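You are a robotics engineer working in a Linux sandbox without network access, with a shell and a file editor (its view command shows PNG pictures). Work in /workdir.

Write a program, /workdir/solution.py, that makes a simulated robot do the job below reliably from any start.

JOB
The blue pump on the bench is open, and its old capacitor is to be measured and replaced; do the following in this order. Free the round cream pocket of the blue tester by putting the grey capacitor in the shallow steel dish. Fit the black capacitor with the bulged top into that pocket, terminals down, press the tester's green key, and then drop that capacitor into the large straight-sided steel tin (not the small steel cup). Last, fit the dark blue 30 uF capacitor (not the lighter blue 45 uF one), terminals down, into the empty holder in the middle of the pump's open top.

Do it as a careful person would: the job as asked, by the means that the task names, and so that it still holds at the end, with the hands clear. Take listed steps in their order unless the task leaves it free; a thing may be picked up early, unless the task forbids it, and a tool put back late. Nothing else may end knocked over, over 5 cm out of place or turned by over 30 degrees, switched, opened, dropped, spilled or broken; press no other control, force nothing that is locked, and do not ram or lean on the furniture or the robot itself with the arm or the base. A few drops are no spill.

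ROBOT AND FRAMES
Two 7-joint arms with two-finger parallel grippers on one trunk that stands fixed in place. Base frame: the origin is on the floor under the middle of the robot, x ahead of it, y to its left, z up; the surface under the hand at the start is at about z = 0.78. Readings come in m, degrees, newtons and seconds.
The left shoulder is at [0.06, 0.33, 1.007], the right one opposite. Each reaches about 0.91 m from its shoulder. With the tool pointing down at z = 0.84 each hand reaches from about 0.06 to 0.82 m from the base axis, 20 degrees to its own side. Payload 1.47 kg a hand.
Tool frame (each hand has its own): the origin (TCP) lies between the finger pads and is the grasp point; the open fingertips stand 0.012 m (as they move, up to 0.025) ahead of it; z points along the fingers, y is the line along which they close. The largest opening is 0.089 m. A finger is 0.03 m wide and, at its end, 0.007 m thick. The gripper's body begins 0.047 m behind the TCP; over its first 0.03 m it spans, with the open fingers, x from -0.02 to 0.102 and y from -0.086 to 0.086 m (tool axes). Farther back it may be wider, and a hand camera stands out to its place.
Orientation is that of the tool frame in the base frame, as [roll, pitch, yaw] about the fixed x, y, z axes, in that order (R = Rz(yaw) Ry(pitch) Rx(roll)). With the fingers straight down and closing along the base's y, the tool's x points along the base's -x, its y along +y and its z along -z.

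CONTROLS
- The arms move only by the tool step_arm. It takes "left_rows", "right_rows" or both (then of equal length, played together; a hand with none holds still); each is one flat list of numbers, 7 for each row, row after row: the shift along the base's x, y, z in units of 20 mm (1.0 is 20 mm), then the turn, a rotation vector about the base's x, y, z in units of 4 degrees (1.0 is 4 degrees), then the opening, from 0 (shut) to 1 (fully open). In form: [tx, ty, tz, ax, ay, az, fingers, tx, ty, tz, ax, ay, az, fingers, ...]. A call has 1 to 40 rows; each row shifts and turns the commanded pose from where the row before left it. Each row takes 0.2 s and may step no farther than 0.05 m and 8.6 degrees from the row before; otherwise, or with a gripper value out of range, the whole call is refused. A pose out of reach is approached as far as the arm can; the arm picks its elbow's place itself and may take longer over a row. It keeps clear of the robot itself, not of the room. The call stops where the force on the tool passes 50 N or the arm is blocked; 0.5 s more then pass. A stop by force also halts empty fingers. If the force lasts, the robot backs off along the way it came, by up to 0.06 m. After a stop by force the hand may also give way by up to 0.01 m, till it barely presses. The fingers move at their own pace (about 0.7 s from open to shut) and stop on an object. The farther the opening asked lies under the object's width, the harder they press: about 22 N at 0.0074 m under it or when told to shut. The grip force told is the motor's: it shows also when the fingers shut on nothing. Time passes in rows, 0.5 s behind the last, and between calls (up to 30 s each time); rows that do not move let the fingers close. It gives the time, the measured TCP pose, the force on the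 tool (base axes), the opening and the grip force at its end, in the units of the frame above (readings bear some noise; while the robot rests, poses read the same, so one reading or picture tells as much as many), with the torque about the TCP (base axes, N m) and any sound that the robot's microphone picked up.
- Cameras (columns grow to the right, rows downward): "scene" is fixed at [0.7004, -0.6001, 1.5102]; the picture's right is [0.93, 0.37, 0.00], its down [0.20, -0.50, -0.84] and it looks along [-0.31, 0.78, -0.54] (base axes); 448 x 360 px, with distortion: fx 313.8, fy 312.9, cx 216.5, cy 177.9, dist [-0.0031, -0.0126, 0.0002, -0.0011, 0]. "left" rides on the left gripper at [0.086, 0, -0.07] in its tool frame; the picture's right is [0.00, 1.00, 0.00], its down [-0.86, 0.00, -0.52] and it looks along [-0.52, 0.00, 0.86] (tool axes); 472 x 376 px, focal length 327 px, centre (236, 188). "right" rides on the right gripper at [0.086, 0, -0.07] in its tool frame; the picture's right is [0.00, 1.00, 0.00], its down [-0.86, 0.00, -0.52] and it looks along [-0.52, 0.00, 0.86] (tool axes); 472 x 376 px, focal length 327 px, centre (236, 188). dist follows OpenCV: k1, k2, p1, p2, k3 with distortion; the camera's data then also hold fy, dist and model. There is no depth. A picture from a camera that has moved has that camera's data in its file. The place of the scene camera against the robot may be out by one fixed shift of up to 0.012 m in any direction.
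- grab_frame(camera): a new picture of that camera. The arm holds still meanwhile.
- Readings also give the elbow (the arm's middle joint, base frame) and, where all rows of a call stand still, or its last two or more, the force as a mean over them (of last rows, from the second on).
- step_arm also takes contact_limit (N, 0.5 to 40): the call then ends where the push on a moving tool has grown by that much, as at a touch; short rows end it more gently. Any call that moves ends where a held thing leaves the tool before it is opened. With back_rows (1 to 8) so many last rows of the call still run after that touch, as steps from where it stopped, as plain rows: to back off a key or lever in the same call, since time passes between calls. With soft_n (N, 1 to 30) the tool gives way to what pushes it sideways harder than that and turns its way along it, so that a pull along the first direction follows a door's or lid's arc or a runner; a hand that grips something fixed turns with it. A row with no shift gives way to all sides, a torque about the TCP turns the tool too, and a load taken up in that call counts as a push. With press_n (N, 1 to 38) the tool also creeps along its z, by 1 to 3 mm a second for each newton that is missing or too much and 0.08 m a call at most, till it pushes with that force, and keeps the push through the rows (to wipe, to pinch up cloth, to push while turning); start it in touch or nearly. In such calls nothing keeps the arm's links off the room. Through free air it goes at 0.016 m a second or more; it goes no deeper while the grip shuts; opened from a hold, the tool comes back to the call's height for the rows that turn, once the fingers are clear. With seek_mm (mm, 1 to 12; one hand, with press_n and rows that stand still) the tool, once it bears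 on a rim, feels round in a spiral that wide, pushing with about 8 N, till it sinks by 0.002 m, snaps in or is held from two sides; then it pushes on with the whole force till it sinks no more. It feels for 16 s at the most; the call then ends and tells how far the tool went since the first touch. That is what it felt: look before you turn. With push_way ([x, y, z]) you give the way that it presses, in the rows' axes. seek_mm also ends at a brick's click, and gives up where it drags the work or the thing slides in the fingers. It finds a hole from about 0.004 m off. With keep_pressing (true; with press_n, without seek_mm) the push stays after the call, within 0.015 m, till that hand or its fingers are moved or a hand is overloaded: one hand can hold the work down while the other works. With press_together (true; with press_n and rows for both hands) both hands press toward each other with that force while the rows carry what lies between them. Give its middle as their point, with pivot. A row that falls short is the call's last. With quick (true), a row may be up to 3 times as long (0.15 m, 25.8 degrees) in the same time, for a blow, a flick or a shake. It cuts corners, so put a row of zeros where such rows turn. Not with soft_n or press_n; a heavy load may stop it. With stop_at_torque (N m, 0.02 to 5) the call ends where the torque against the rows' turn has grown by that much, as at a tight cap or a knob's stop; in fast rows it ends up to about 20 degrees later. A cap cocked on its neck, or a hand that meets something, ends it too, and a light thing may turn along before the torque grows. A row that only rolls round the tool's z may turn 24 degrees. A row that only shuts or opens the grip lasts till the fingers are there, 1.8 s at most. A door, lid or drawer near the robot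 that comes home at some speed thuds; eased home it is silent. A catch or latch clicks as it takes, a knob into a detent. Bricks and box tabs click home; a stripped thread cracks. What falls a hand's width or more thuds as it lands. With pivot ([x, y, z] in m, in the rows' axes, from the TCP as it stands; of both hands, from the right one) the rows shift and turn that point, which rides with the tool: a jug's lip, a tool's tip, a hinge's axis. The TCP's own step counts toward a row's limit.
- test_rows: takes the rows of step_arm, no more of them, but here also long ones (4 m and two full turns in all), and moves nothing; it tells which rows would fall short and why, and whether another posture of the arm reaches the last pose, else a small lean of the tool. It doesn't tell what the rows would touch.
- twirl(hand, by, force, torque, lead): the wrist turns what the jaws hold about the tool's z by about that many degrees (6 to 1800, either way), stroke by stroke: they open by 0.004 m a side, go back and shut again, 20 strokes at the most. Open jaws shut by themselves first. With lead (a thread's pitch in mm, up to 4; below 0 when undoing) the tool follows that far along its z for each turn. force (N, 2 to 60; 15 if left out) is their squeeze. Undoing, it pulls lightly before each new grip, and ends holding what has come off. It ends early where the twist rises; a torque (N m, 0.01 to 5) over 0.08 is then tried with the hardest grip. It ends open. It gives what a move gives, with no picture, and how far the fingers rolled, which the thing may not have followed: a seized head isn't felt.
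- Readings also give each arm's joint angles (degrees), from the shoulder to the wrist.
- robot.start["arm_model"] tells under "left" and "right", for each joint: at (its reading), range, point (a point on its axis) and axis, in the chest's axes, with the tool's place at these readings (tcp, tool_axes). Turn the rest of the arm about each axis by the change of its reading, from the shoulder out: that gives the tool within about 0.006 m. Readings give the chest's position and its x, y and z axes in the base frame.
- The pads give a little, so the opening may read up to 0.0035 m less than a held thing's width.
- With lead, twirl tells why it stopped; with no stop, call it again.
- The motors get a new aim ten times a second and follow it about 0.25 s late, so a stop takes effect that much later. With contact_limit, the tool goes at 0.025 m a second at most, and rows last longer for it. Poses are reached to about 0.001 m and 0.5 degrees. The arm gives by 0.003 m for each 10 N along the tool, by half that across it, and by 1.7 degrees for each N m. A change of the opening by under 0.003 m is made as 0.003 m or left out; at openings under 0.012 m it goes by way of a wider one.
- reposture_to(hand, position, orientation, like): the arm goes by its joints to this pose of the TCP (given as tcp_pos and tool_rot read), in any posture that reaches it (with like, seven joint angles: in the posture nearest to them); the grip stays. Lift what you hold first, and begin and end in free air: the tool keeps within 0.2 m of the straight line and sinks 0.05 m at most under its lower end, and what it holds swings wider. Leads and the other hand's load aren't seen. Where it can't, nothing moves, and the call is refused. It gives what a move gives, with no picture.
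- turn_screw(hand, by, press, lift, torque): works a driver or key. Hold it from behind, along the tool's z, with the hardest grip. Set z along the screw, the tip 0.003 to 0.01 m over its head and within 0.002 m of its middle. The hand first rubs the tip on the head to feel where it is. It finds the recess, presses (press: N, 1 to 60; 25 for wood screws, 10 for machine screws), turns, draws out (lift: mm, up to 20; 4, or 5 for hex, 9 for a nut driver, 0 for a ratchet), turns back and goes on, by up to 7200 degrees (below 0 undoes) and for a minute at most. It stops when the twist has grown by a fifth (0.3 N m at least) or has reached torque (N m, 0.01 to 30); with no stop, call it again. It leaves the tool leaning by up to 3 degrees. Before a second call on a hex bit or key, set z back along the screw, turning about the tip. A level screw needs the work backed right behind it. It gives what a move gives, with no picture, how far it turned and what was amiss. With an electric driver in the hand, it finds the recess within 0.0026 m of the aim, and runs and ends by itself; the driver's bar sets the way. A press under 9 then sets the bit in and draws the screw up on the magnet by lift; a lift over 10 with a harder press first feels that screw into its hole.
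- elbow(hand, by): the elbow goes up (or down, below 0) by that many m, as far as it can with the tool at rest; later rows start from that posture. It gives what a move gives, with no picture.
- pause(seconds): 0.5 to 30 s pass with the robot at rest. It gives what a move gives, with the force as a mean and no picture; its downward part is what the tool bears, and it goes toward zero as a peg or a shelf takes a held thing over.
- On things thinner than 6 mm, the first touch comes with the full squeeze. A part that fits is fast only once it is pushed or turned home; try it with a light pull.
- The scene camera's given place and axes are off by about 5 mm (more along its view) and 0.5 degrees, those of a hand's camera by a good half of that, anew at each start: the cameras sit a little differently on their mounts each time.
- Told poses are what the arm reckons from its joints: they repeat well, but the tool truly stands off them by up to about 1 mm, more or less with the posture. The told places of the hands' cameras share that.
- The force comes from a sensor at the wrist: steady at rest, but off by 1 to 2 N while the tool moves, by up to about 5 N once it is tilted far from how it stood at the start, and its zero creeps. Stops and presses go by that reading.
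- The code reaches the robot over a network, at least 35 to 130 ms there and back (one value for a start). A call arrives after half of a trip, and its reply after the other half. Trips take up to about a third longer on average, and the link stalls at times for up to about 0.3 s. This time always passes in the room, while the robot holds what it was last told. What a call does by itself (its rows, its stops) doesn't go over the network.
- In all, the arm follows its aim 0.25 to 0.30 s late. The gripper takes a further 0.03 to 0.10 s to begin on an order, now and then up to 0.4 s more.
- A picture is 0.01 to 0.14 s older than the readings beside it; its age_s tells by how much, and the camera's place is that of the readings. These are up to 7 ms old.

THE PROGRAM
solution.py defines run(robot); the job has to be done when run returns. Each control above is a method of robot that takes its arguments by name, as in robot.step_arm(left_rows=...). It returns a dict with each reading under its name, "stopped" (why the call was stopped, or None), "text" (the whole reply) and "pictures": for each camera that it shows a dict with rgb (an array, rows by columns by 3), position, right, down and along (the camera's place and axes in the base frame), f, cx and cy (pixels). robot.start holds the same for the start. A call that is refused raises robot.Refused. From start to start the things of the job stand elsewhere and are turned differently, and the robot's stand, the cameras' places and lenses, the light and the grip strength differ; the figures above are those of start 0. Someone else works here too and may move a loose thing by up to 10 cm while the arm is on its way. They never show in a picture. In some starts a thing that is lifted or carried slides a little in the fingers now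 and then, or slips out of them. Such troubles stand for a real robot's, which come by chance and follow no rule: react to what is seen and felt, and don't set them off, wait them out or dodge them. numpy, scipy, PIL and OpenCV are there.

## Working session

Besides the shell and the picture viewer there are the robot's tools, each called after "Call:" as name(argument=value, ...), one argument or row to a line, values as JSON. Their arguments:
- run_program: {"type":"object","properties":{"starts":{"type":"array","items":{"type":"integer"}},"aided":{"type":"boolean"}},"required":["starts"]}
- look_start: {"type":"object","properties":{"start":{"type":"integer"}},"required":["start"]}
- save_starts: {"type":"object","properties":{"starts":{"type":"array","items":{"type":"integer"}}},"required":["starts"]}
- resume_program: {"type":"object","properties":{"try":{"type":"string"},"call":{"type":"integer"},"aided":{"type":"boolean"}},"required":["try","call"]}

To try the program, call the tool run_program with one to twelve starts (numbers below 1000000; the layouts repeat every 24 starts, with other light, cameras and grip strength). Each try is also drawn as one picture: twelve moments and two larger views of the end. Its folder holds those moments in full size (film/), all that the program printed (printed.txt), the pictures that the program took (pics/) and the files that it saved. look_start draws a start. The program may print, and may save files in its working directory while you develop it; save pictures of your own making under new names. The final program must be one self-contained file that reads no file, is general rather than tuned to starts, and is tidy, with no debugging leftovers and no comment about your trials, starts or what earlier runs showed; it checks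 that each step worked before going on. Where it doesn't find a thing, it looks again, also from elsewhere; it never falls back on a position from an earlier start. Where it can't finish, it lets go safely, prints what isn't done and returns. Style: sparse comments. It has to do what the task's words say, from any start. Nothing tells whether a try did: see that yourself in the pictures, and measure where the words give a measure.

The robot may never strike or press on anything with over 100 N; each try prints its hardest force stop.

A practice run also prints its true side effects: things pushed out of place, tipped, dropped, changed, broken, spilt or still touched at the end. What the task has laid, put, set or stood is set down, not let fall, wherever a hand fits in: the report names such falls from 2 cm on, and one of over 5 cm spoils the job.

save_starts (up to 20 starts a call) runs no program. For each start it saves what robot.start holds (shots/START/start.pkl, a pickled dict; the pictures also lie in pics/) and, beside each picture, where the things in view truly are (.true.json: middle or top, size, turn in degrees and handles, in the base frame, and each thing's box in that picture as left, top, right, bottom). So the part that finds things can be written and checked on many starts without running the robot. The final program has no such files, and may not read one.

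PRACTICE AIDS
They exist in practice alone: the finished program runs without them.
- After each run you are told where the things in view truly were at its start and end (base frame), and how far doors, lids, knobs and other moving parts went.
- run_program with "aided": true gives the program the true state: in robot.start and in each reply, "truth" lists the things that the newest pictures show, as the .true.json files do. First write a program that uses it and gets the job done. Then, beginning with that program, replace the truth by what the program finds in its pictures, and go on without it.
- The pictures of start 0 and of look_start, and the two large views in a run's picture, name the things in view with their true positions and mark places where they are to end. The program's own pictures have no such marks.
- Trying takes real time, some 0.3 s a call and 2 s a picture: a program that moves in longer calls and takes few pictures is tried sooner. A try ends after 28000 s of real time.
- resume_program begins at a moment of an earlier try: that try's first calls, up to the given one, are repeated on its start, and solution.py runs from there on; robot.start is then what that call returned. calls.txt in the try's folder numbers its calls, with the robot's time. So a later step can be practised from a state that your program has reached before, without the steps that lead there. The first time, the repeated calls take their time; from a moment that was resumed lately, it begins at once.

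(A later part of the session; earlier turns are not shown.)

Call:
run_program(
  starts=[1,2,3,5,16,21],
  aided=true,
)

```text
start 1: the program ran to its end; ended at 158 s after 134 calls; force stops 0; side effects: none; picture: runs/006_start1/film.png
truly, at the start (base frame, m): grey used capacitor middle [0.65, -0.135, 0.843], turned -90.0 degrees; nut dish middle [0.323, -0.287, 0.801], turned 3.0 degrees; bulged capacitor middle [0.475, -0.119, 0.825], turned 122.0 degrees; pocket of the capacitor tester top [0.65, -0.135, 0.801], turned -90.0 degrees; green test key middle [0.65, -0.23, 0.836], slid to -0.0 (shut 0.0, open 0.004); scrap tin middle [0.293, 0.092, 0.825], turned 159.0 degrees; new dark blue thirty microfarad capacitor middle [0.424, -0.029, 0.822], turned -119.0 degrees; blue submersible pump middle [0.548, 0.151, 0.947], turned -90.0 degrees; blue pump cord middle [0.596, 0.041, 0.923]
truly, at the end (base frame, m): grey used capacitor middle [0.323, -0.288, 0.836], turned -163.0 degrees; nut dish middle [0.323, -0.287, 0.801], turned 3.0 degrees; bulged capacitor middle [0.294, 0.091, 0.829], turned -144.0 degrees; pocket of the capacitor tester top [0.65, -0.135, 0.801], turned -90.0 degrees; green test key middle [0.65, -0.23, 0.836], slid to -0.0 (shut 0.0, open 0.004); scrap tin middle [0.293, 0.092, 0.825], turned 159.0 degrees; new dark blue thirty microfarad capacitor middle [0.551, 0.19, 1.091], turned -112.0 degrees
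truly, parts that move: green test key slides from 0 (shut) to 4 (open) mm: -0 at the start, -0 to 3.3 on the way, -0 at the end; blue pump impeller turns from 0 (shut) to 360 (open) degrees: 0 at the start, 0 to 0 on the way, 0 at the end

start 2: the program ran to its end; ended at 155 s after 129 calls; force stops 0; side effects: none; picture: runs/006_start2/film.png
truly, at the start (base frame, m): grey used capacitor middle [0.8, 0.215, 0.843], turned -90.0 degrees; nut dish middle [0.501, 0.011, 0.801], turned -99.0 degrees; bulged capacitor middle [0.501, 0.179, 0.825], turned 90.0 degrees; pocket of the capacitor tester top [0.8, 0.215, 0.801], turned -90.0 degrees; green test key middle [0.8, 0.12, 0.836], slid to -0.0 (shut 0.0, open 0.004); scrap tin middle [0.437, 0.508, 0.825], turned -55.0 degrees; new dark blue thirty microfarad capacitor middle [0.571, 0.372, 0.822], turned 90.0 degrees; blue pump capacitor holder top [0.7, 0.54, 1.049], turned -90.0 degrees
truly, at the end (base frame, m): grey used capacitor middle [0.5, 0.01, 0.836], turned -117.0 degrees; nut dish middle [0.501, 0.011, 0.801], turned -99.0 degrees; bulged capacitor middle [0.444, 0.504, 0.829], turned 137.0 degrees; pocket of the capacitor tester top [0.8, 0.215, 0.801], turned -90.0 degrees; green test key middle [0.8, 0.12, 0.836], slid to -0.0 (shut 0.0, open 0.004); scrap tin middle [0.437, 0.508, 0.825], turned -55.0 degrees; new dark blue thirty microfarad capacitor middle [0.7, 0.538, 1.091], turned 86.0 degrees
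truly, parts that move: green test key slides from 0 (shut) to 4 (open) mm: -0 at the start, -0 to 3.4 on the way, -0 at the end; blue pump impeller turns from 0 (shut) to 360 (open) degrees: 0 at the start, 0 to 0 on the way, 0 at the end

start 3: the program ran to its end; ended at 155 s after 127 calls; force stops 0; side effects: none; picture: runs/006_start3/film.png
truly, at the start (base frame, m): grey used capacitor middle [0.7, 0.215, 0.843], turned -90.0 degrees; nut dish middle [0.565, 0.045, 0.801], turned -99.0 degrees; bulged capacitor middle [0.564, 0.222, 0.825], turned -35.0 degrees; pocket of the capacitor tester top [0.7, 0.215, 0.801], turned -90.0 degrees; green test key middle [0.7, 0.12, 0.836], slid to -0.0 (shut 0.0, open 0.004); scrap tin middle [0.322, 0.533, 0.825], turned -108.0 degrees; new dark blue thirty microfarad capacitor middle [0.417, 0.389, 0.822], turned -77.0 degrees
truly, at the end (base frame, m): grey used capacitor middle [0.566, 0.044, 0.836], turned -109.0 degrees; nut dish middle [0.565, 0.045, 0.801], turned -99.0 degrees; bulged capacitor middle [0.322, 0.533, 0.829], turned 12.0 degrees; green test key middle [0.7, 0.12, 0.836], slid to -0.0 (shut 0.0, open 0.004); scrap tin middle [0.322, 0.533, 0.825], turned -108.0 degrees; new dark blue thirty microfarad capacitor middle [0.599, 0.54, 1.091], turned -50.0 degrees
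truly, parts that move: green test key slides from 0 (shut) to 4 (open) mm: -0 at the start, -0 to 3.6 on the way, -0 at the end; orange breaker lever turns from -32 (shut) to 32 (open) degrees: -32 at the start, -32 to -32 on the way, -32 at the end; right bench drawer slides from 0 (shut) to 330 (open) mm: 0 at the start, 0 to 0 on the way, 0 at the end; blue pump impeller turns from 0 (shut) to 360 (open) degrees: 0 at the start, 0 to 0 on the way, 0 at the end

start 5: the program ran to its end; ended at 154 s after 129 calls; force stops 0; side effects: none; picture: runs/006_start5/film.png
truly, at the start (base frame, m): grey used capacitor middle [0.65, -0.135, 0.843], turned -90.0 degrees; nut dish middle [0.416, -0.336, 0.801], turned -87.0 degrees; bulged capacitor middle [0.431, -0.185, 0.825], turned -177.0 degrees; pocket of the capacitor tester top [0.65, -0.135, 0.801], turned -90.0 degrees; green test key middle [0.65, -0.23, 0.836], slid to -0.0 (shut 0.0, open 0.004); scrap tin middle [0.346, 0.15, 0.825], turned -52.0 degrees; new dark blue thirty microfarad capacitor middle [0.397, 0.028, 0.822], turned -109.0 degrees; blue pump capacitor holder top [0.55, 0.19, 1.049], turned -90.0 degrees; blue submersible pump middle [0.548, 0.151, 0.947], turned -90.0 degrees; blue pump cord middle [0.596, 0.041, 0.923]
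truly, at the end (base frame, m): grey used capacitor middle [0.417, -0.336, 0.836], turned -109.0 degrees; nut dish middle [0.416, -0.336, 0.801], turned -87.0 degrees; bulged capacitor middle [0.346, 0.15, 0.829], turned -140.0 degrees; pocket of the capacitor tester top [0.65, -0.135, 0.801], turned -90.0 degrees; green test key middle [0.65, -0.23, 0.836], slid to -0.0 (shut 0.0, open 0.004); scrap tin middle [0.346, 0.15, 0.825], turned -52.0 degrees; new dark blue thirty microfarad capacitor middle [0.55, 0.191, 1.091], turned -23.0 degrees
truly, parts that move: green test key slides from 0 (shut) to 4 (open) mm: -0 at the start, -0 to 3.7 on the way, -0 at the end; blue pump impeller turns from 0 (shut) to 360 (open) degrees: 0 at the start, 0 to 0 on the way, 0 at the end

start 16: the program ran to its end; ended at 172 s after 143 calls; force stops 0; side effects: none; picture: runs/006_start16/film.png
truly, at the start (base frame, m): grey used capacitor middle [0.515, -0.7, 0.843], turned -180.0 degrees; nut dish middle [0.344, -0.483, 0.801], turned 59.0 degrees; bulged capacitor middle [0.489, -0.619, 0.825], turned 133.0 degrees; pocket of the capacitor tester top [0.515, -0.7, 0.801], turned -180.0 degrees; green test key middle [0.42, -0.7, 0.836], slid to -0.0 (shut 0.0, open 0.004); scrap tin middle [0.743, -0.326, 0.825], turned 87.0 degrees; new dark blue thirty microfarad capacitor middle [0.543, -0.382, 0.822], turned -110.0 degrees
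truly, at the end (base frame, m): grey used capacitor middle [0.344, -0.483, 0.836], turned -165.0 degrees; nut dish middle [0.344, -0.483, 0.801], turned 59.0 degrees; bulged capacitor middle [0.743, -0.327, 0.829], turned -100.0 degrees; pocket of the capacitor tester top [0.515, -0.7, 0.801], turned -180.0 degrees; green test key middle [0.42, -0.7, 0.836], slid to -0.0 (shut 0.0, open 0.004); scrap tin middle [0.743, -0.326, 0.825], turned 87.0 degrees; new dark blue thirty microfarad capacitor middle [0.84, -0.601, 1.091], turned -104.0 degrees
truly, parts that move: green test key slides from 0 (shut) to 4 (open) mm: -0 at the start, -0 to 3.3 on the way, -0 at the end; orange breaker lever turns from -32 (shut) to 32 (open) degrees: -32 at the start, -32 to -32 on the way, -32 at the end; right bench drawer slides from 0 (shut) to 330 (open) mm: 0 at the start, 0 to 0 on the way, 0 at the end; blue pump impeller turns from 0 (shut) to 360 (open) degrees: 0 at the start, 0 to 0 on the way, 0 at the end
112 the blue capacitor slipped out
{'name': 'new dark blue thirty microfarad capacitor', 'centre': [0.541, -0.382, 0.822], 'size': [0.04, 0.04, 0.085], 'yaw': -96.0, 'tilt': 0, 'foot_top_z': [0.78, 0.865]}

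start 21: the program ran to its end; ended at 147 s after 128 calls; force stops 0; side effects: none; picture: runs/006_start21/film.png
truly, at the start (base frame, m): grey used capacitor middle [0.718, -0.555, 0.843], turned -135.0 degrees; nut dish middle [0.342, -0.474, 0.801], turned 1.0 degrees; bulged capacitor middle [0.484, -0.376, 0.825], turned -63.0 degrees; pocket of the capacitor tester top [0.718, -0.555, 0.801], turned -135.0 degrees; green test key middle [0.651, -0.622, 0.836], slid to -0.0 (shut 0.0, open 0.004); scrap tin middle [0.651, -0.113, 0.825], turned -58.0 degrees; new dark blue thirty microfarad capacitor middle [0.531, -0.291, 0.822], turned -80.0 degrees
truly, at the end (base frame, m): grey used capacitor middle [0.342, -0.474, 0.836], turned -23.0 degrees; nut dish middle [0.342, -0.474, 0.801], turned 1.0 degrees; bulged capacitor middle [0.651, -0.113, 0.829], turned -51.0 degrees; pocket of the capacitor tester top [0.718, -0.555, 0.801], turned -135.0 degrees; green test key middle [0.651, -0.622, 0.836], slid to -0.0 (shut 0.0, open 0.004); scrap tin middle [0.651, -0.113, 0.825], turned -58.0 degrees; new dark blue thirty microfarad capacitor middle [0.878, -0.254, 1.091], turned -78.0 degrees
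truly, parts that move: green test key slides from 0 (shut) to 4 (open) mm: -0 at the start, -0 to 3.6 on the way, -0 at the end; orange breaker lever turns from -32 (shut) to 32 (open) degrees: -32 at the start, -32 to -32 on the way, -32 at the end; right bench drawer slides from 0 (shut) to 330 (open) mm: 0 at the start, 0 to 0 on the way, 0 at the end; blue pump impeller turns from 0 (shut) to 360 (open) degrees: 0 at the start, 0 to 0 on the way, 0 at the end
```

```bash
cd /workdir; grep -n -B6 -A4 '^112 ' runs/006_start16/trace.txt | cut -c1-330; grep press_key runs/006_start1/trace.txt | cut -c1-220; grep -h heard runs/006_*/trace.txt | sed 's/.*{/{/' | sort | uniq -c
```

```text
119-107 130.8 transfer/pick/move r [0.5424, -0.382, 0.8544] [179.9, -55.1, -5.9] F [-0.5, -0.6, -0.9] o 0.0657 0.1  
120-108 grab_frame transfer/pick/look right #108
121-109 132.3 transfer/pick/grip r [0.5424, -0.3821, 0.8547] [179.9, -55.2, -5.9] F [-0.6, -0.5, -0.9] o 0.0396 27.7  
122-110 grab_frame transfer/pick/look right #110
123-   in hand [ 0.0005 -0.0009 -0.0002] 0
124-111 133.8 transfer/pick/move r [0.5419, -0.3818, 0.8904] [179.9, -55.2, -5.9] F [-0.5, -0.8, 0.6] o 0.0345 2.6  
125:112 134.3 transfer/pick/move r [0.5412, -0.3825, 0.8917] [179.9, -55.2, -5.9] F [-0.6, -0.4, -1.0] o 0.0 21.2 stopped in row 1 (right hand): the held thing left the tool; the commanded pose is now the measured one 
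126-113 136.2 work/transfer/grip r [0.5413, -0.3827, 0.8918] [179.9, -55.2, -5.9] F [-0.5, -0.3, -1.2] o 0.0888 0.1  
127-114 grab_frame work/transfer/look right #114
128-115 138.1 work/transfer/move r [0.5413, -0.3829, 0.9998] [179.8, -55.1, -5.9] F [-0.3, 0.1, -0.9] o 0.0888 0.0  
129-116 grab_frame work/transfer/look right #116
65 grab_frame press_key/look_at/look right #65
66 85.2 work/press_key/grip r [0.6368, -0.2322, 0.9626] [179.9, -19.8, 9.8] F [-0.2, 0.3, 0.8] o 0.0 19.5  
68 87.6 work/press_key/move r [0.6553, -0.2289, 0.8791] [179.9, -19.8, 9.8] F [0.3, 0.1, 0.4] o 0.0 19.7  
69 89.0 work/press_key/move r [0.6554, -0.2292, 0.8707] [179.9, -19.8, 9.8] F [0.0, -0.1, 0.6] o 0.0 19.6 CONTACT 
70 89.8 work/press_key/move r [0.6556, -0.2291, 0.8706] [179.8, -19.9, 9.8] F [-1.9, -0.4, 4.8] o 0.0 18.5  
71 90.6 work/press_key/move r [0.6555, -0.2291, 0.8705] [179.9, -20.1, 9.8] F [-1.8, 0.3, 8.2] o 0.0 18.9  
72 91.4 work/press_key/move r [0.6554, -0.2291, 0.8703] [179.8, -20.3, 9.8] F [-1.8, -0.4, 11.3] o 0.0 19.1  
73 92.5 work/press_key/move r [0.6555, -0.2289, 0.8701] [-180.0, -20.7, 9.7] F [-1.9, -0.4, 13.8] o 0.0 18.8  
74 93.3 work/press_key/move r [0.6553, -0.2291, 0.8692] [180.0, -20.9, 9.7] F [-3.0, -0.1, 16.5] o 0.0 18.9  
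75 94.1 work/press_key/move r [0.6553, -0.2291, 0.8687] [180.0, -21.1, 9.7] F [-2.9, -0.4, 19.1] o 0.0 18.7  
76 94.9 work/press_key/move r [0.6551, -0.2292, 0.8681] [180.0, -21.3, 9.7] F [-1.6, 0.2, 21.9] o 0.0 18.7  
77 95.8 work/press_key/move r [0.655, -0.2292, 0.8676] [-180.0, -21.5, 9.7] F [-1.1, 0.1, 24.5] o 0.0 18.8  {'heard': 'click'}
78 96.6 work/press_key/move r [0.6548, -0.2291, 0.867] [180.0, -21.7, 9.7] F [-1.5, -0.7, 27.9] o 0.0 18.7  
79 grab_frame work/press_key/look right #79
80 98.3 work/press_key/move r [0.6548, -0.2293, 0.9294] [-179.9, -20.0, 9.7] F [-0.5, 0.1, 0.3] o 0.0 20.0  
81 grab_frame work/press_key/look right #81
      6 {'heard': 'click'}
```

Call:
run_program(
  starts=[6,7,8,9,10,11,12,13],
  aided=true,
)

```text
start 6: the program ran to its end; ended at 155 s after 127 calls; force stops 0; side effects: none; picture: runs/007_start6/film.png
truly, at the start (base frame, m): grey used capacitor middle [0.7, 0.115, 0.843], turned -90.0 degrees; nut dish middle [0.527, -0.114, 0.801], turned 121.0 degrees; bulged capacitor middle [0.487, 0.036, 0.825], turned 174.0 degrees; pocket of the capacitor tester top [0.7, 0.115, 0.801], turned -90.0 degrees; green test key middle [0.7, 0.02, 0.836], slid to -0.0 (shut 0.0, open 0.004); scrap tin middle [0.374, 0.434, 0.825], turned -127.0 degrees; new dark blue thirty microfarad capacitor middle [0.432, 0.171, 0.822], turned 71.0 degrees; blue pump capacitor holder top [0.6, 0.44, 1.049], turned -90.0 degrees
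truly, at the end (base frame, m): grey used capacitor middle [0.527, -0.114, 0.836], turned -97.0 degrees; nut dish middle [0.527, -0.114, 0.801], turned 121.0 degrees; bulged capacitor middle [0.383, 0.454, 0.832], turned -161.0 degrees; pocket of the capacitor tester top [0.7, 0.115, 0.801], turned -90.0 degrees; green test key middle [0.7, 0.02, 0.836], slid to -0.0 (shut 0.0, open 0.004); scrap tin middle [0.374, 0.435, 0.825], turned -127.0 degrees; new dark blue thirty microfarad capacitor middle [0.601, 0.44, 1.091], turned 106.0 degrees
truly, parts that move: green test key slides from 0 (shut) to 4 (open) mm: -0 at the start, -0 to 3.4 on the way, -0 at the end; blue pump impeller turns from 0 (shut) to 360 (open) degrees: 0 at the start, 0 to 0 on the way, 0 at the end

start 7: the program ran to its end; ended at 159 s after 133 calls; force stops 0; side effects: none; picture: runs/007_start7/film.png
truly, at the start (base frame, m): grey used capacitor middle [0.75, 0.165, 0.843], turned -90.0 degrees; nut dish middle [0.517, -0.028, 0.801], turned -162.0 degrees; bulged capacitor middle [0.438, 0.156, 0.825], turned 10.0 degrees; pocket of the capacitor tester top [0.75, 0.165, 0.801], turned -90.0 degrees; green test key middle [0.75, 0.07, 0.836], slid to -0.0 (shut 0.0, open 0.004); scrap tin middle [0.374, 0.528, 0.825], turned -76.0 degrees; new dark blue thirty microfarad capacitor middle [0.478, 0.312, 0.822], turned 28.0 degrees
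truly, at the end (base frame, m): grey used capacitor middle [0.517, -0.029, 0.836], turned -115.0 degrees; nut dish middle [0.517, -0.028, 0.801], turned -162.0 degrees; bulged capacitor middle [0.373, 0.528, 0.829], turned 66.0 degrees; pocket of the capacitor tester top [0.75, 0.165, 0.801], turned -90.0 degrees; green test key middle [0.75, 0.07, 0.836], slid to -0.0 (shut 0.0, open 0.004); scrap tin middle [0.374, 0.528, 0.825], turned -76.0 degrees; new dark blue thirty microfarad capacitor middle [0.65, 0.489, 1.091], turned 30.0 degrees
truly, parts that move: green test key slides from 0 (shut) to 4 (open) mm: -0 at the start, -0 to 3.6 on the way, -0 at the end; blue pump impeller turns from 0 (shut) to 360 (open) degrees: 0 at the start, 0 to 0 on the way, 0 at the end

start 8: the program ran to its end; ended at 163 s after 146 calls; force stops 0; side effects: none; picture: runs/007_start8/film.png
truly, at the start (base frame, m): grey used capacitor middle [0.7, 0.215, 0.843], turned -90.0 degrees; nut dish middle [0.561, 0.084, 0.801], turned 4.0 degrees; bulged capacitor middle [0.5, 0.246, 0.825], turned 36.0 degrees; pocket of the capacitor tester top [0.7, 0.215, 0.801], turned -90.0 degrees; green test key middle [0.7, 0.12, 0.836], slid to -0.0 (shut 0.0, open 0.004); scrap tin middle [0.307, 0.562, 0.825], turned -108.0 degrees; new dark blue thirty microfarad capacitor middle [0.418, 0.359, 0.822], turned -171.0 degrees; blue pump capacitor holder top [0.6, 0.54, 1.049], turned -90.0 degrees
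truly, at the end (base frame, m): grey used capacitor middle [0.578, 0.111, 0.827], turned -80.0 degrees; nut dish middle [0.561, 0.084, 0.801], turned 4.0 degrees; bulged capacitor middle [0.307, 0.562, 0.829], turned 88.0 degrees; pocket of the capacitor tester top [0.7, 0.215, 0.801], turned -90.0 degrees; green test key middle [0.7, 0.12, 0.836], slid to -0.0 (shut 0.0, open 0.004); scrap tin middle [0.307, 0.562, 0.825], turned -108.0 degrees; new dark blue thirty microfarad capacitor middle [0.601, 0.54, 1.091], turned -169.0 degrees; blue pump capacitor holder top [0.6, 0.54, 1.049], turned -90.0 degrees
truly, parts that move: green test key slides from 0 (shut) to 4 (open) mm: -0 at the start, -0 to 4 on the way, -0 at the end; blue pump impeller turns from 0 (shut) to 360 (open) degrees: 0 at the start, 0 to 0 on the way, 0 at the end
25 in hand grey [-0.003   0.0004  0.0047] [-0.0003 -0.0003 -0.0056] 0
26 the grey capacitor slipped out
{'name': 'grey used capacitor', 'centre': [0.554, 0.087, 0.836], 'size': [0.04, 0.04, 0.085], 'yaw': -107.0, 'tilt': 0, 'foot_top_z': [0.794, 0.879]}
42 the grey capacitor slipped out
{'name': 'grey used capacitor', 'centre': [0.578, 0.111, 0.827], 'size': [0.04, 0.04, 0.085], 'yaw': -80.0, 'tilt': 68, 'foot_top_z': [0.787, 0.868]}

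start 9: the program ran to its end; ended at 165 s after 150 calls; force stops 0; side effects: none; picture: runs/007_start9/film.png
truly, at the start (base frame, m): grey used capacitor middle [0.65, -0.035, 0.843], turned -90.0 degrees; nut dish middle [0.514, -0.19, 0.801], turned 89.0 degrees; bulged capacitor middle [0.514, -0.045, 0.825], turned 153.0 degrees; pocket of the capacitor tester top [0.65, -0.035, 0.801], turned -90.0 degrees; green test key middle [0.65, -0.13, 0.836], slid to -0.0 (shut 0.0, open 0.004); scrap tin middle [0.347, 0.326, 0.825], turned -168.0 degrees; new dark blue thirty microfarad capacitor middle [0.486, 0.064, 0.822], turned 35.0 degrees
truly, at the end (base frame, m): grey used capacitor middle [0.514, -0.19, 0.836], turned -100.0 degrees; nut dish middle [0.514, -0.19, 0.801], turned 89.0 degrees; bulged capacitor middle [0.365, 0.341, 0.832], turned 150.0 degrees; pocket of the capacitor tester top [0.65, -0.035, 0.801], turned -90.0 degrees; green test key middle [0.65, -0.13, 0.836], slid to -0.0 (shut 0.0, open 0.004); scrap tin middle [0.348, 0.326, 0.825], turned -168.0 degrees; new dark blue thirty microfarad capacitor middle [0.55, 0.289, 1.091], turned 43.0 degrees; blue pump capacitor holder top [0.55, 0.29, 1.049], turned -90.0 degrees
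truly, parts that move: green test key slides from 0 (shut) to 4 (open) mm: -0 at the start, -0 to 3.3 on the way, -0 at the end; orange breaker lever turns from -32 (shut) to 32 (open) degrees: -32 at the start, -32 to -32 on the way, -32 at the end; right bench drawer slides from 0 (shut) to 330 (open) mm: 0 at the start, 0 to 0 on the way, 0 at the end; blue pump impeller turns from 0 (shut) to 360 (open) degrees: 0 at the start, 0 to 0 on the way, 0 at the end
26 the grey capacitor slipped out
{'name': 'grey used capacitor', 'centre': [0.513, -0.185, 0.836], 'size': [0.04, 0.04, 0.085], 'yaw': -100.0, 'tilt': 0, 'foot_top_z': [0.794, 0.879]}
137 in hand blue [-0.0057  0.0003  0.0048] [ 0.0001 -0.0004 -0.0074] 1
139 in hand blue [-0.0052 -0.0002  0.0051] [ 0.      0.0003 -0.0073] 1
142 in hand blue [-0.0056  0.0001  0.0045] [-0.0002 -0.0004 -0.0072] 1

start 10: the program ran to its end; ended at 149 s after 126 calls; force stops 0; side effects: none; picture: runs/007_start10/film.png
truly, at the start (base frame, m): grey used capacitor middle [0.65, -0.035, 0.843], turned -90.0 degrees; nut dish middle [0.414, -0.185, 0.801], turned 101.0 degrees; bulged capacitor middle [0.431, 0.006, 0.825], turned -63.0 degrees; pocket of the capacitor tester top [0.65, -0.035, 0.801], turned -90.0 degrees; green test key middle [0.65, -0.13, 0.836], slid to -0.0 (shut 0.0, open 0.004); scrap tin middle [0.316, 0.2, 0.825], turned 19.0 degrees; new dark blue thirty microfarad capacitor middle [0.334, 0.041, 0.822], turned 2.0 degrees; blue pump capacitor holder top [0.55, 0.29, 1.049], turned -90.0 degrees; blue submersible pump middle [0.548, 0.251, 0.947], turned -90.0 degrees; blue pump cord middle [0.597, 0.14, 0.921]
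truly, at the end (base frame, m): grey used capacitor middle [0.414, -0.185, 0.836], turned -94.0 degrees; nut dish middle [0.414, -0.185, 0.801], turned 101.0 degrees; bulged capacitor middle [0.316, 0.2, 0.829], turned -26.0 degrees; pocket of the capacitor tester top [0.65, -0.035, 0.801], turned -90.0 degrees; green test key middle [0.65, -0.13, 0.836], slid to -0.0 (shut 0.0, open 0.004); scrap tin middle [0.316, 0.2, 0.825], turned 19.0 degrees; new dark blue thirty microfarad capacitor middle [0.549, 0.29, 1.091], turned 44.0 degrees; blue pump capacitor holder top [0.55, 0.29, 1.049], turned -90.0 degrees
truly, parts that move: green test key slides from 0 (shut) to 4 (open) mm: -0 at the start, -0 to 3.7 on the way, -0 at the end; blue pump impeller turns from 0 (shut) to 360 (open) degrees: -0 at the start, -0 to -0 on the way, -0 at the end

start 11: the program ran to its end; ended at 156 s after 125 calls; force stops 0; side effects: none; picture: runs/007_start11/film.png
truly, at the start (base frame, m): grey used capacitor middle [0.7, -0.285, 0.843], turned -90.0 degrees; nut dish middle [0.513, -0.43, 0.801], turned 0.0 degrees; bulged capacitor middle [0.454, -0.294, 0.825], turned 5.0 degrees; pocket of the capacitor tester top [0.7, -0.285, 0.801], turned -90.0 degrees; green test key middle [0.7, -0.38, 0.836], slid to -0.0 (shut 0.0, open 0.004); scrap tin middle [0.401, 0.099, 0.825], turned 40.0 degrees; new dark blue thirty microfarad capacitor middle [0.449, -0.122, 0.822], turned 75.0 degrees; blue pump capacitor holder top [0.6, 0.04, 1.049], turned -90.0 degrees; blue submersible pump middle [0.598, 0.001, 0.947], turned -90.0 degrees; blue pump cord middle [0.646, -0.109, 0.923]
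truly, at the end (base frame, m): grey used capacitor middle [0.513, -0.43, 0.836], turned -107.0 degrees; nut dish middle [0.513, -0.43, 0.801], turned 0.0 degrees; bulged capacitor middle [0.401, 0.099, 0.829], turned 21.0 degrees; pocket of the capacitor tester top [0.7, -0.285, 0.801], turned -90.0 degrees; green test key middle [0.7, -0.38, 0.836], slid to -0.0 (shut 0.0, open 0.004); scrap tin middle [0.401, 0.099, 0.825], turned 40.0 degrees; new dark blue thirty microfarad capacitor middle [0.6, 0.04, 1.091], turned 52.0 degrees; blue pump capacitor holder top [0.6, 0.04, 1.049], turned -90.0 degrees
truly, parts that move: green test key slides from 0 (shut) to 4 (open) mm: -0 at the start, -0 to 3.3 on the way, -0 at the end

start 12: the program ran to its end; ended at 148 s after 129 calls; force stops 0; side effects: none; picture: runs/007_start12/film.png
truly, at the start (base frame, m): grey used capacitor middle [0.7, -0.085, 0.843], turned -90.0 degrees; nut dish middle [0.564, -0.266, 0.801], turned 76.0 degrees; bulged capacitor middle [0.495, -0.017, 0.825], turned -126.0 degrees; pocket of the capacitor tester top [0.7, -0.085, 0.801], turned -90.0 degrees; green test key middle [0.7, -0.18, 0.836], slid to -0.0 (shut 0.0, open 0.004); scrap tin middle [0.356, 0.154, 0.825], turned 144.0 degrees; new dark blue thirty microfarad capacitor middle [0.395, 0.004, 0.822], turned 1.0 degrees; blue pump capacitor holder top [0.6, 0.24, 1.049], turned -90.0 degrees; blue submersible pump middle [0.598, 0.201, 0.947], turned -90.0 degrees; blue pump cord middle [0.646, 0.091, 0.923]
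truly, at the end (base frame, m): grey used capacitor middle [0.564, -0.266, 0.836], turned -105.0 degrees; nut dish middle [0.564, -0.266, 0.801], turned 76.0 degrees; bulged capacitor middle [0.35, 0.147, 0.829], turned -94.0 degrees; pocket of the capacitor tester top [0.7, -0.085, 0.801], turned -90.0 degrees; green test key middle [0.7, -0.18, 0.836], slid to -0.0 (shut 0.0, open 0.004); scrap tin middle [0.356, 0.154, 0.825], turned 144.0 degrees; new dark blue thirty microfarad capacitor middle [0.6, 0.239, 1.091], turned 35.0 degrees; blue pump capacitor holder top [0.6, 0.24, 1.049], turned -90.0 degrees
truly, parts that move: green test key slides from 0 (shut) to 4 (open) mm: -0 at the start, -0 to 3.6 on the way, -0 at the end; blue pump impeller turns from 0 (shut) to 360 (open) degrees: 0 at the start, 0 to 0 on the way, 0 at the end
90 in hand black [-0.0168 -0.0004  0.0296] [ 0.0005  0.001  -0.034 ] 1
92 in hand black [-0.0203 -0.0006  0.0263] [-0.0025 -0.0029 -0.033 ] 6
95 in hand black [-0.0203 -0.0006  0.0268] [-0.0024 -0.0027 -0.0334] 7
119 in hand blue [-0.0009 -0.0001  0.0034] [ 0.0003  0.     -0.0035] 0
122 in hand blue [-0.0011  0.0006  0.0035] [ 0.     -0.0007 -0.0037] 0

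start 13: the program ran to its end; ended at 147 s after 134 calls; force stops 0; side effects: none; picture: runs/007_start13/film.png
truly, at the start (base frame, m): grey used capacitor middle [0.75, -0.435, 0.843], turned -90.0 degrees; nut dish middle [0.539, -0.625, 0.801], turned -83.0 degrees; bulged capacitor middle [0.448, -0.504, 0.825], turned 11.0 degrees; pocket of the capacitor tester top [0.75, -0.435, 0.801], turned -90.0 degrees; green test key middle [0.75, -0.53, 0.836], slid to -0.0 (shut 0.0, open 0.004); scrap tin middle [0.369, -0.214, 0.825], turned 64.0 degrees; new dark blue thirty microfarad capacitor middle [0.555, -0.333, 0.822], turned -96.0 degrees
truly, at the end (base frame, m): grey used capacitor middle [0.539, -0.626, 0.836], turned -113.0 degrees; nut dish middle [0.539, -0.625, 0.801], turned -83.0 degrees; bulged capacitor middle [0.371, -0.214, 0.829], turned 66.0 degrees; pocket of the capacitor tester top [0.75, -0.435, 0.801], turned -90.0 degrees; green test key middle [0.75, -0.53, 0.836], slid to 0.0 (shut 0.0, open 0.004); scrap tin middle [0.369, -0.214, 0.825], turned 64.0 degrees; new dark blue thirty microfarad capacitor middle [0.651, -0.11, 1.091], turned -90.0 degrees; blue pump capacitor holder top [0.65, -0.11, 1.049], turned -90.0 degrees
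truly, parts that move: green test key slides from 0 (shut) to 4 (open) mm: -0 at the start, -0 to 3.6 on the way, 0 at the end; blue pump impeller turns from 0 (shut) to 360 (open) degrees: 0 at the start, 0 to 0 on the way, 0 at the end
22 in hand grey [-0.0016  0.      0.0029] [ 0.0001 -0.0001 -0.0033] 1
27 in hand grey [-0.0015  0.0005  0.003 ] [-0.     -0.0006 -0.0033] 1
46 in hand black [-0.0102  0.0002  0.0216] [-0.0022  0.     -0.0238] 0
48 in hand black [-0.0102  0.0004  0.0221] [-0.0021 -0.0002 -0.0243] 0
51 in hand black [-0.0103  0.0002  0.0222] [-0.0021  0.     -0.0244] 0
78 the black capacitor is not where it was
{'name': 'bulged capacitor', 'centre': [0.748, -0.435, 0.846], 'size': [0.041, 0.041, 0.09], 'yaw': 32.0, 'tilt': 0, 'foot_top_z': [0.801, 0.891]}
97 in hand black [-0.0004  0.0003  0.0062] [ 0.0007 -0.     -0.0062] 1
99 in hand black [-0.0001  0.0003  0.0061] [ 0.001   0.0001 -0.006 ] 1
102 in hand black [-0.0004 -0.0002  0.0056] [ 0.0005  0.0004 -0.0056] 1
```

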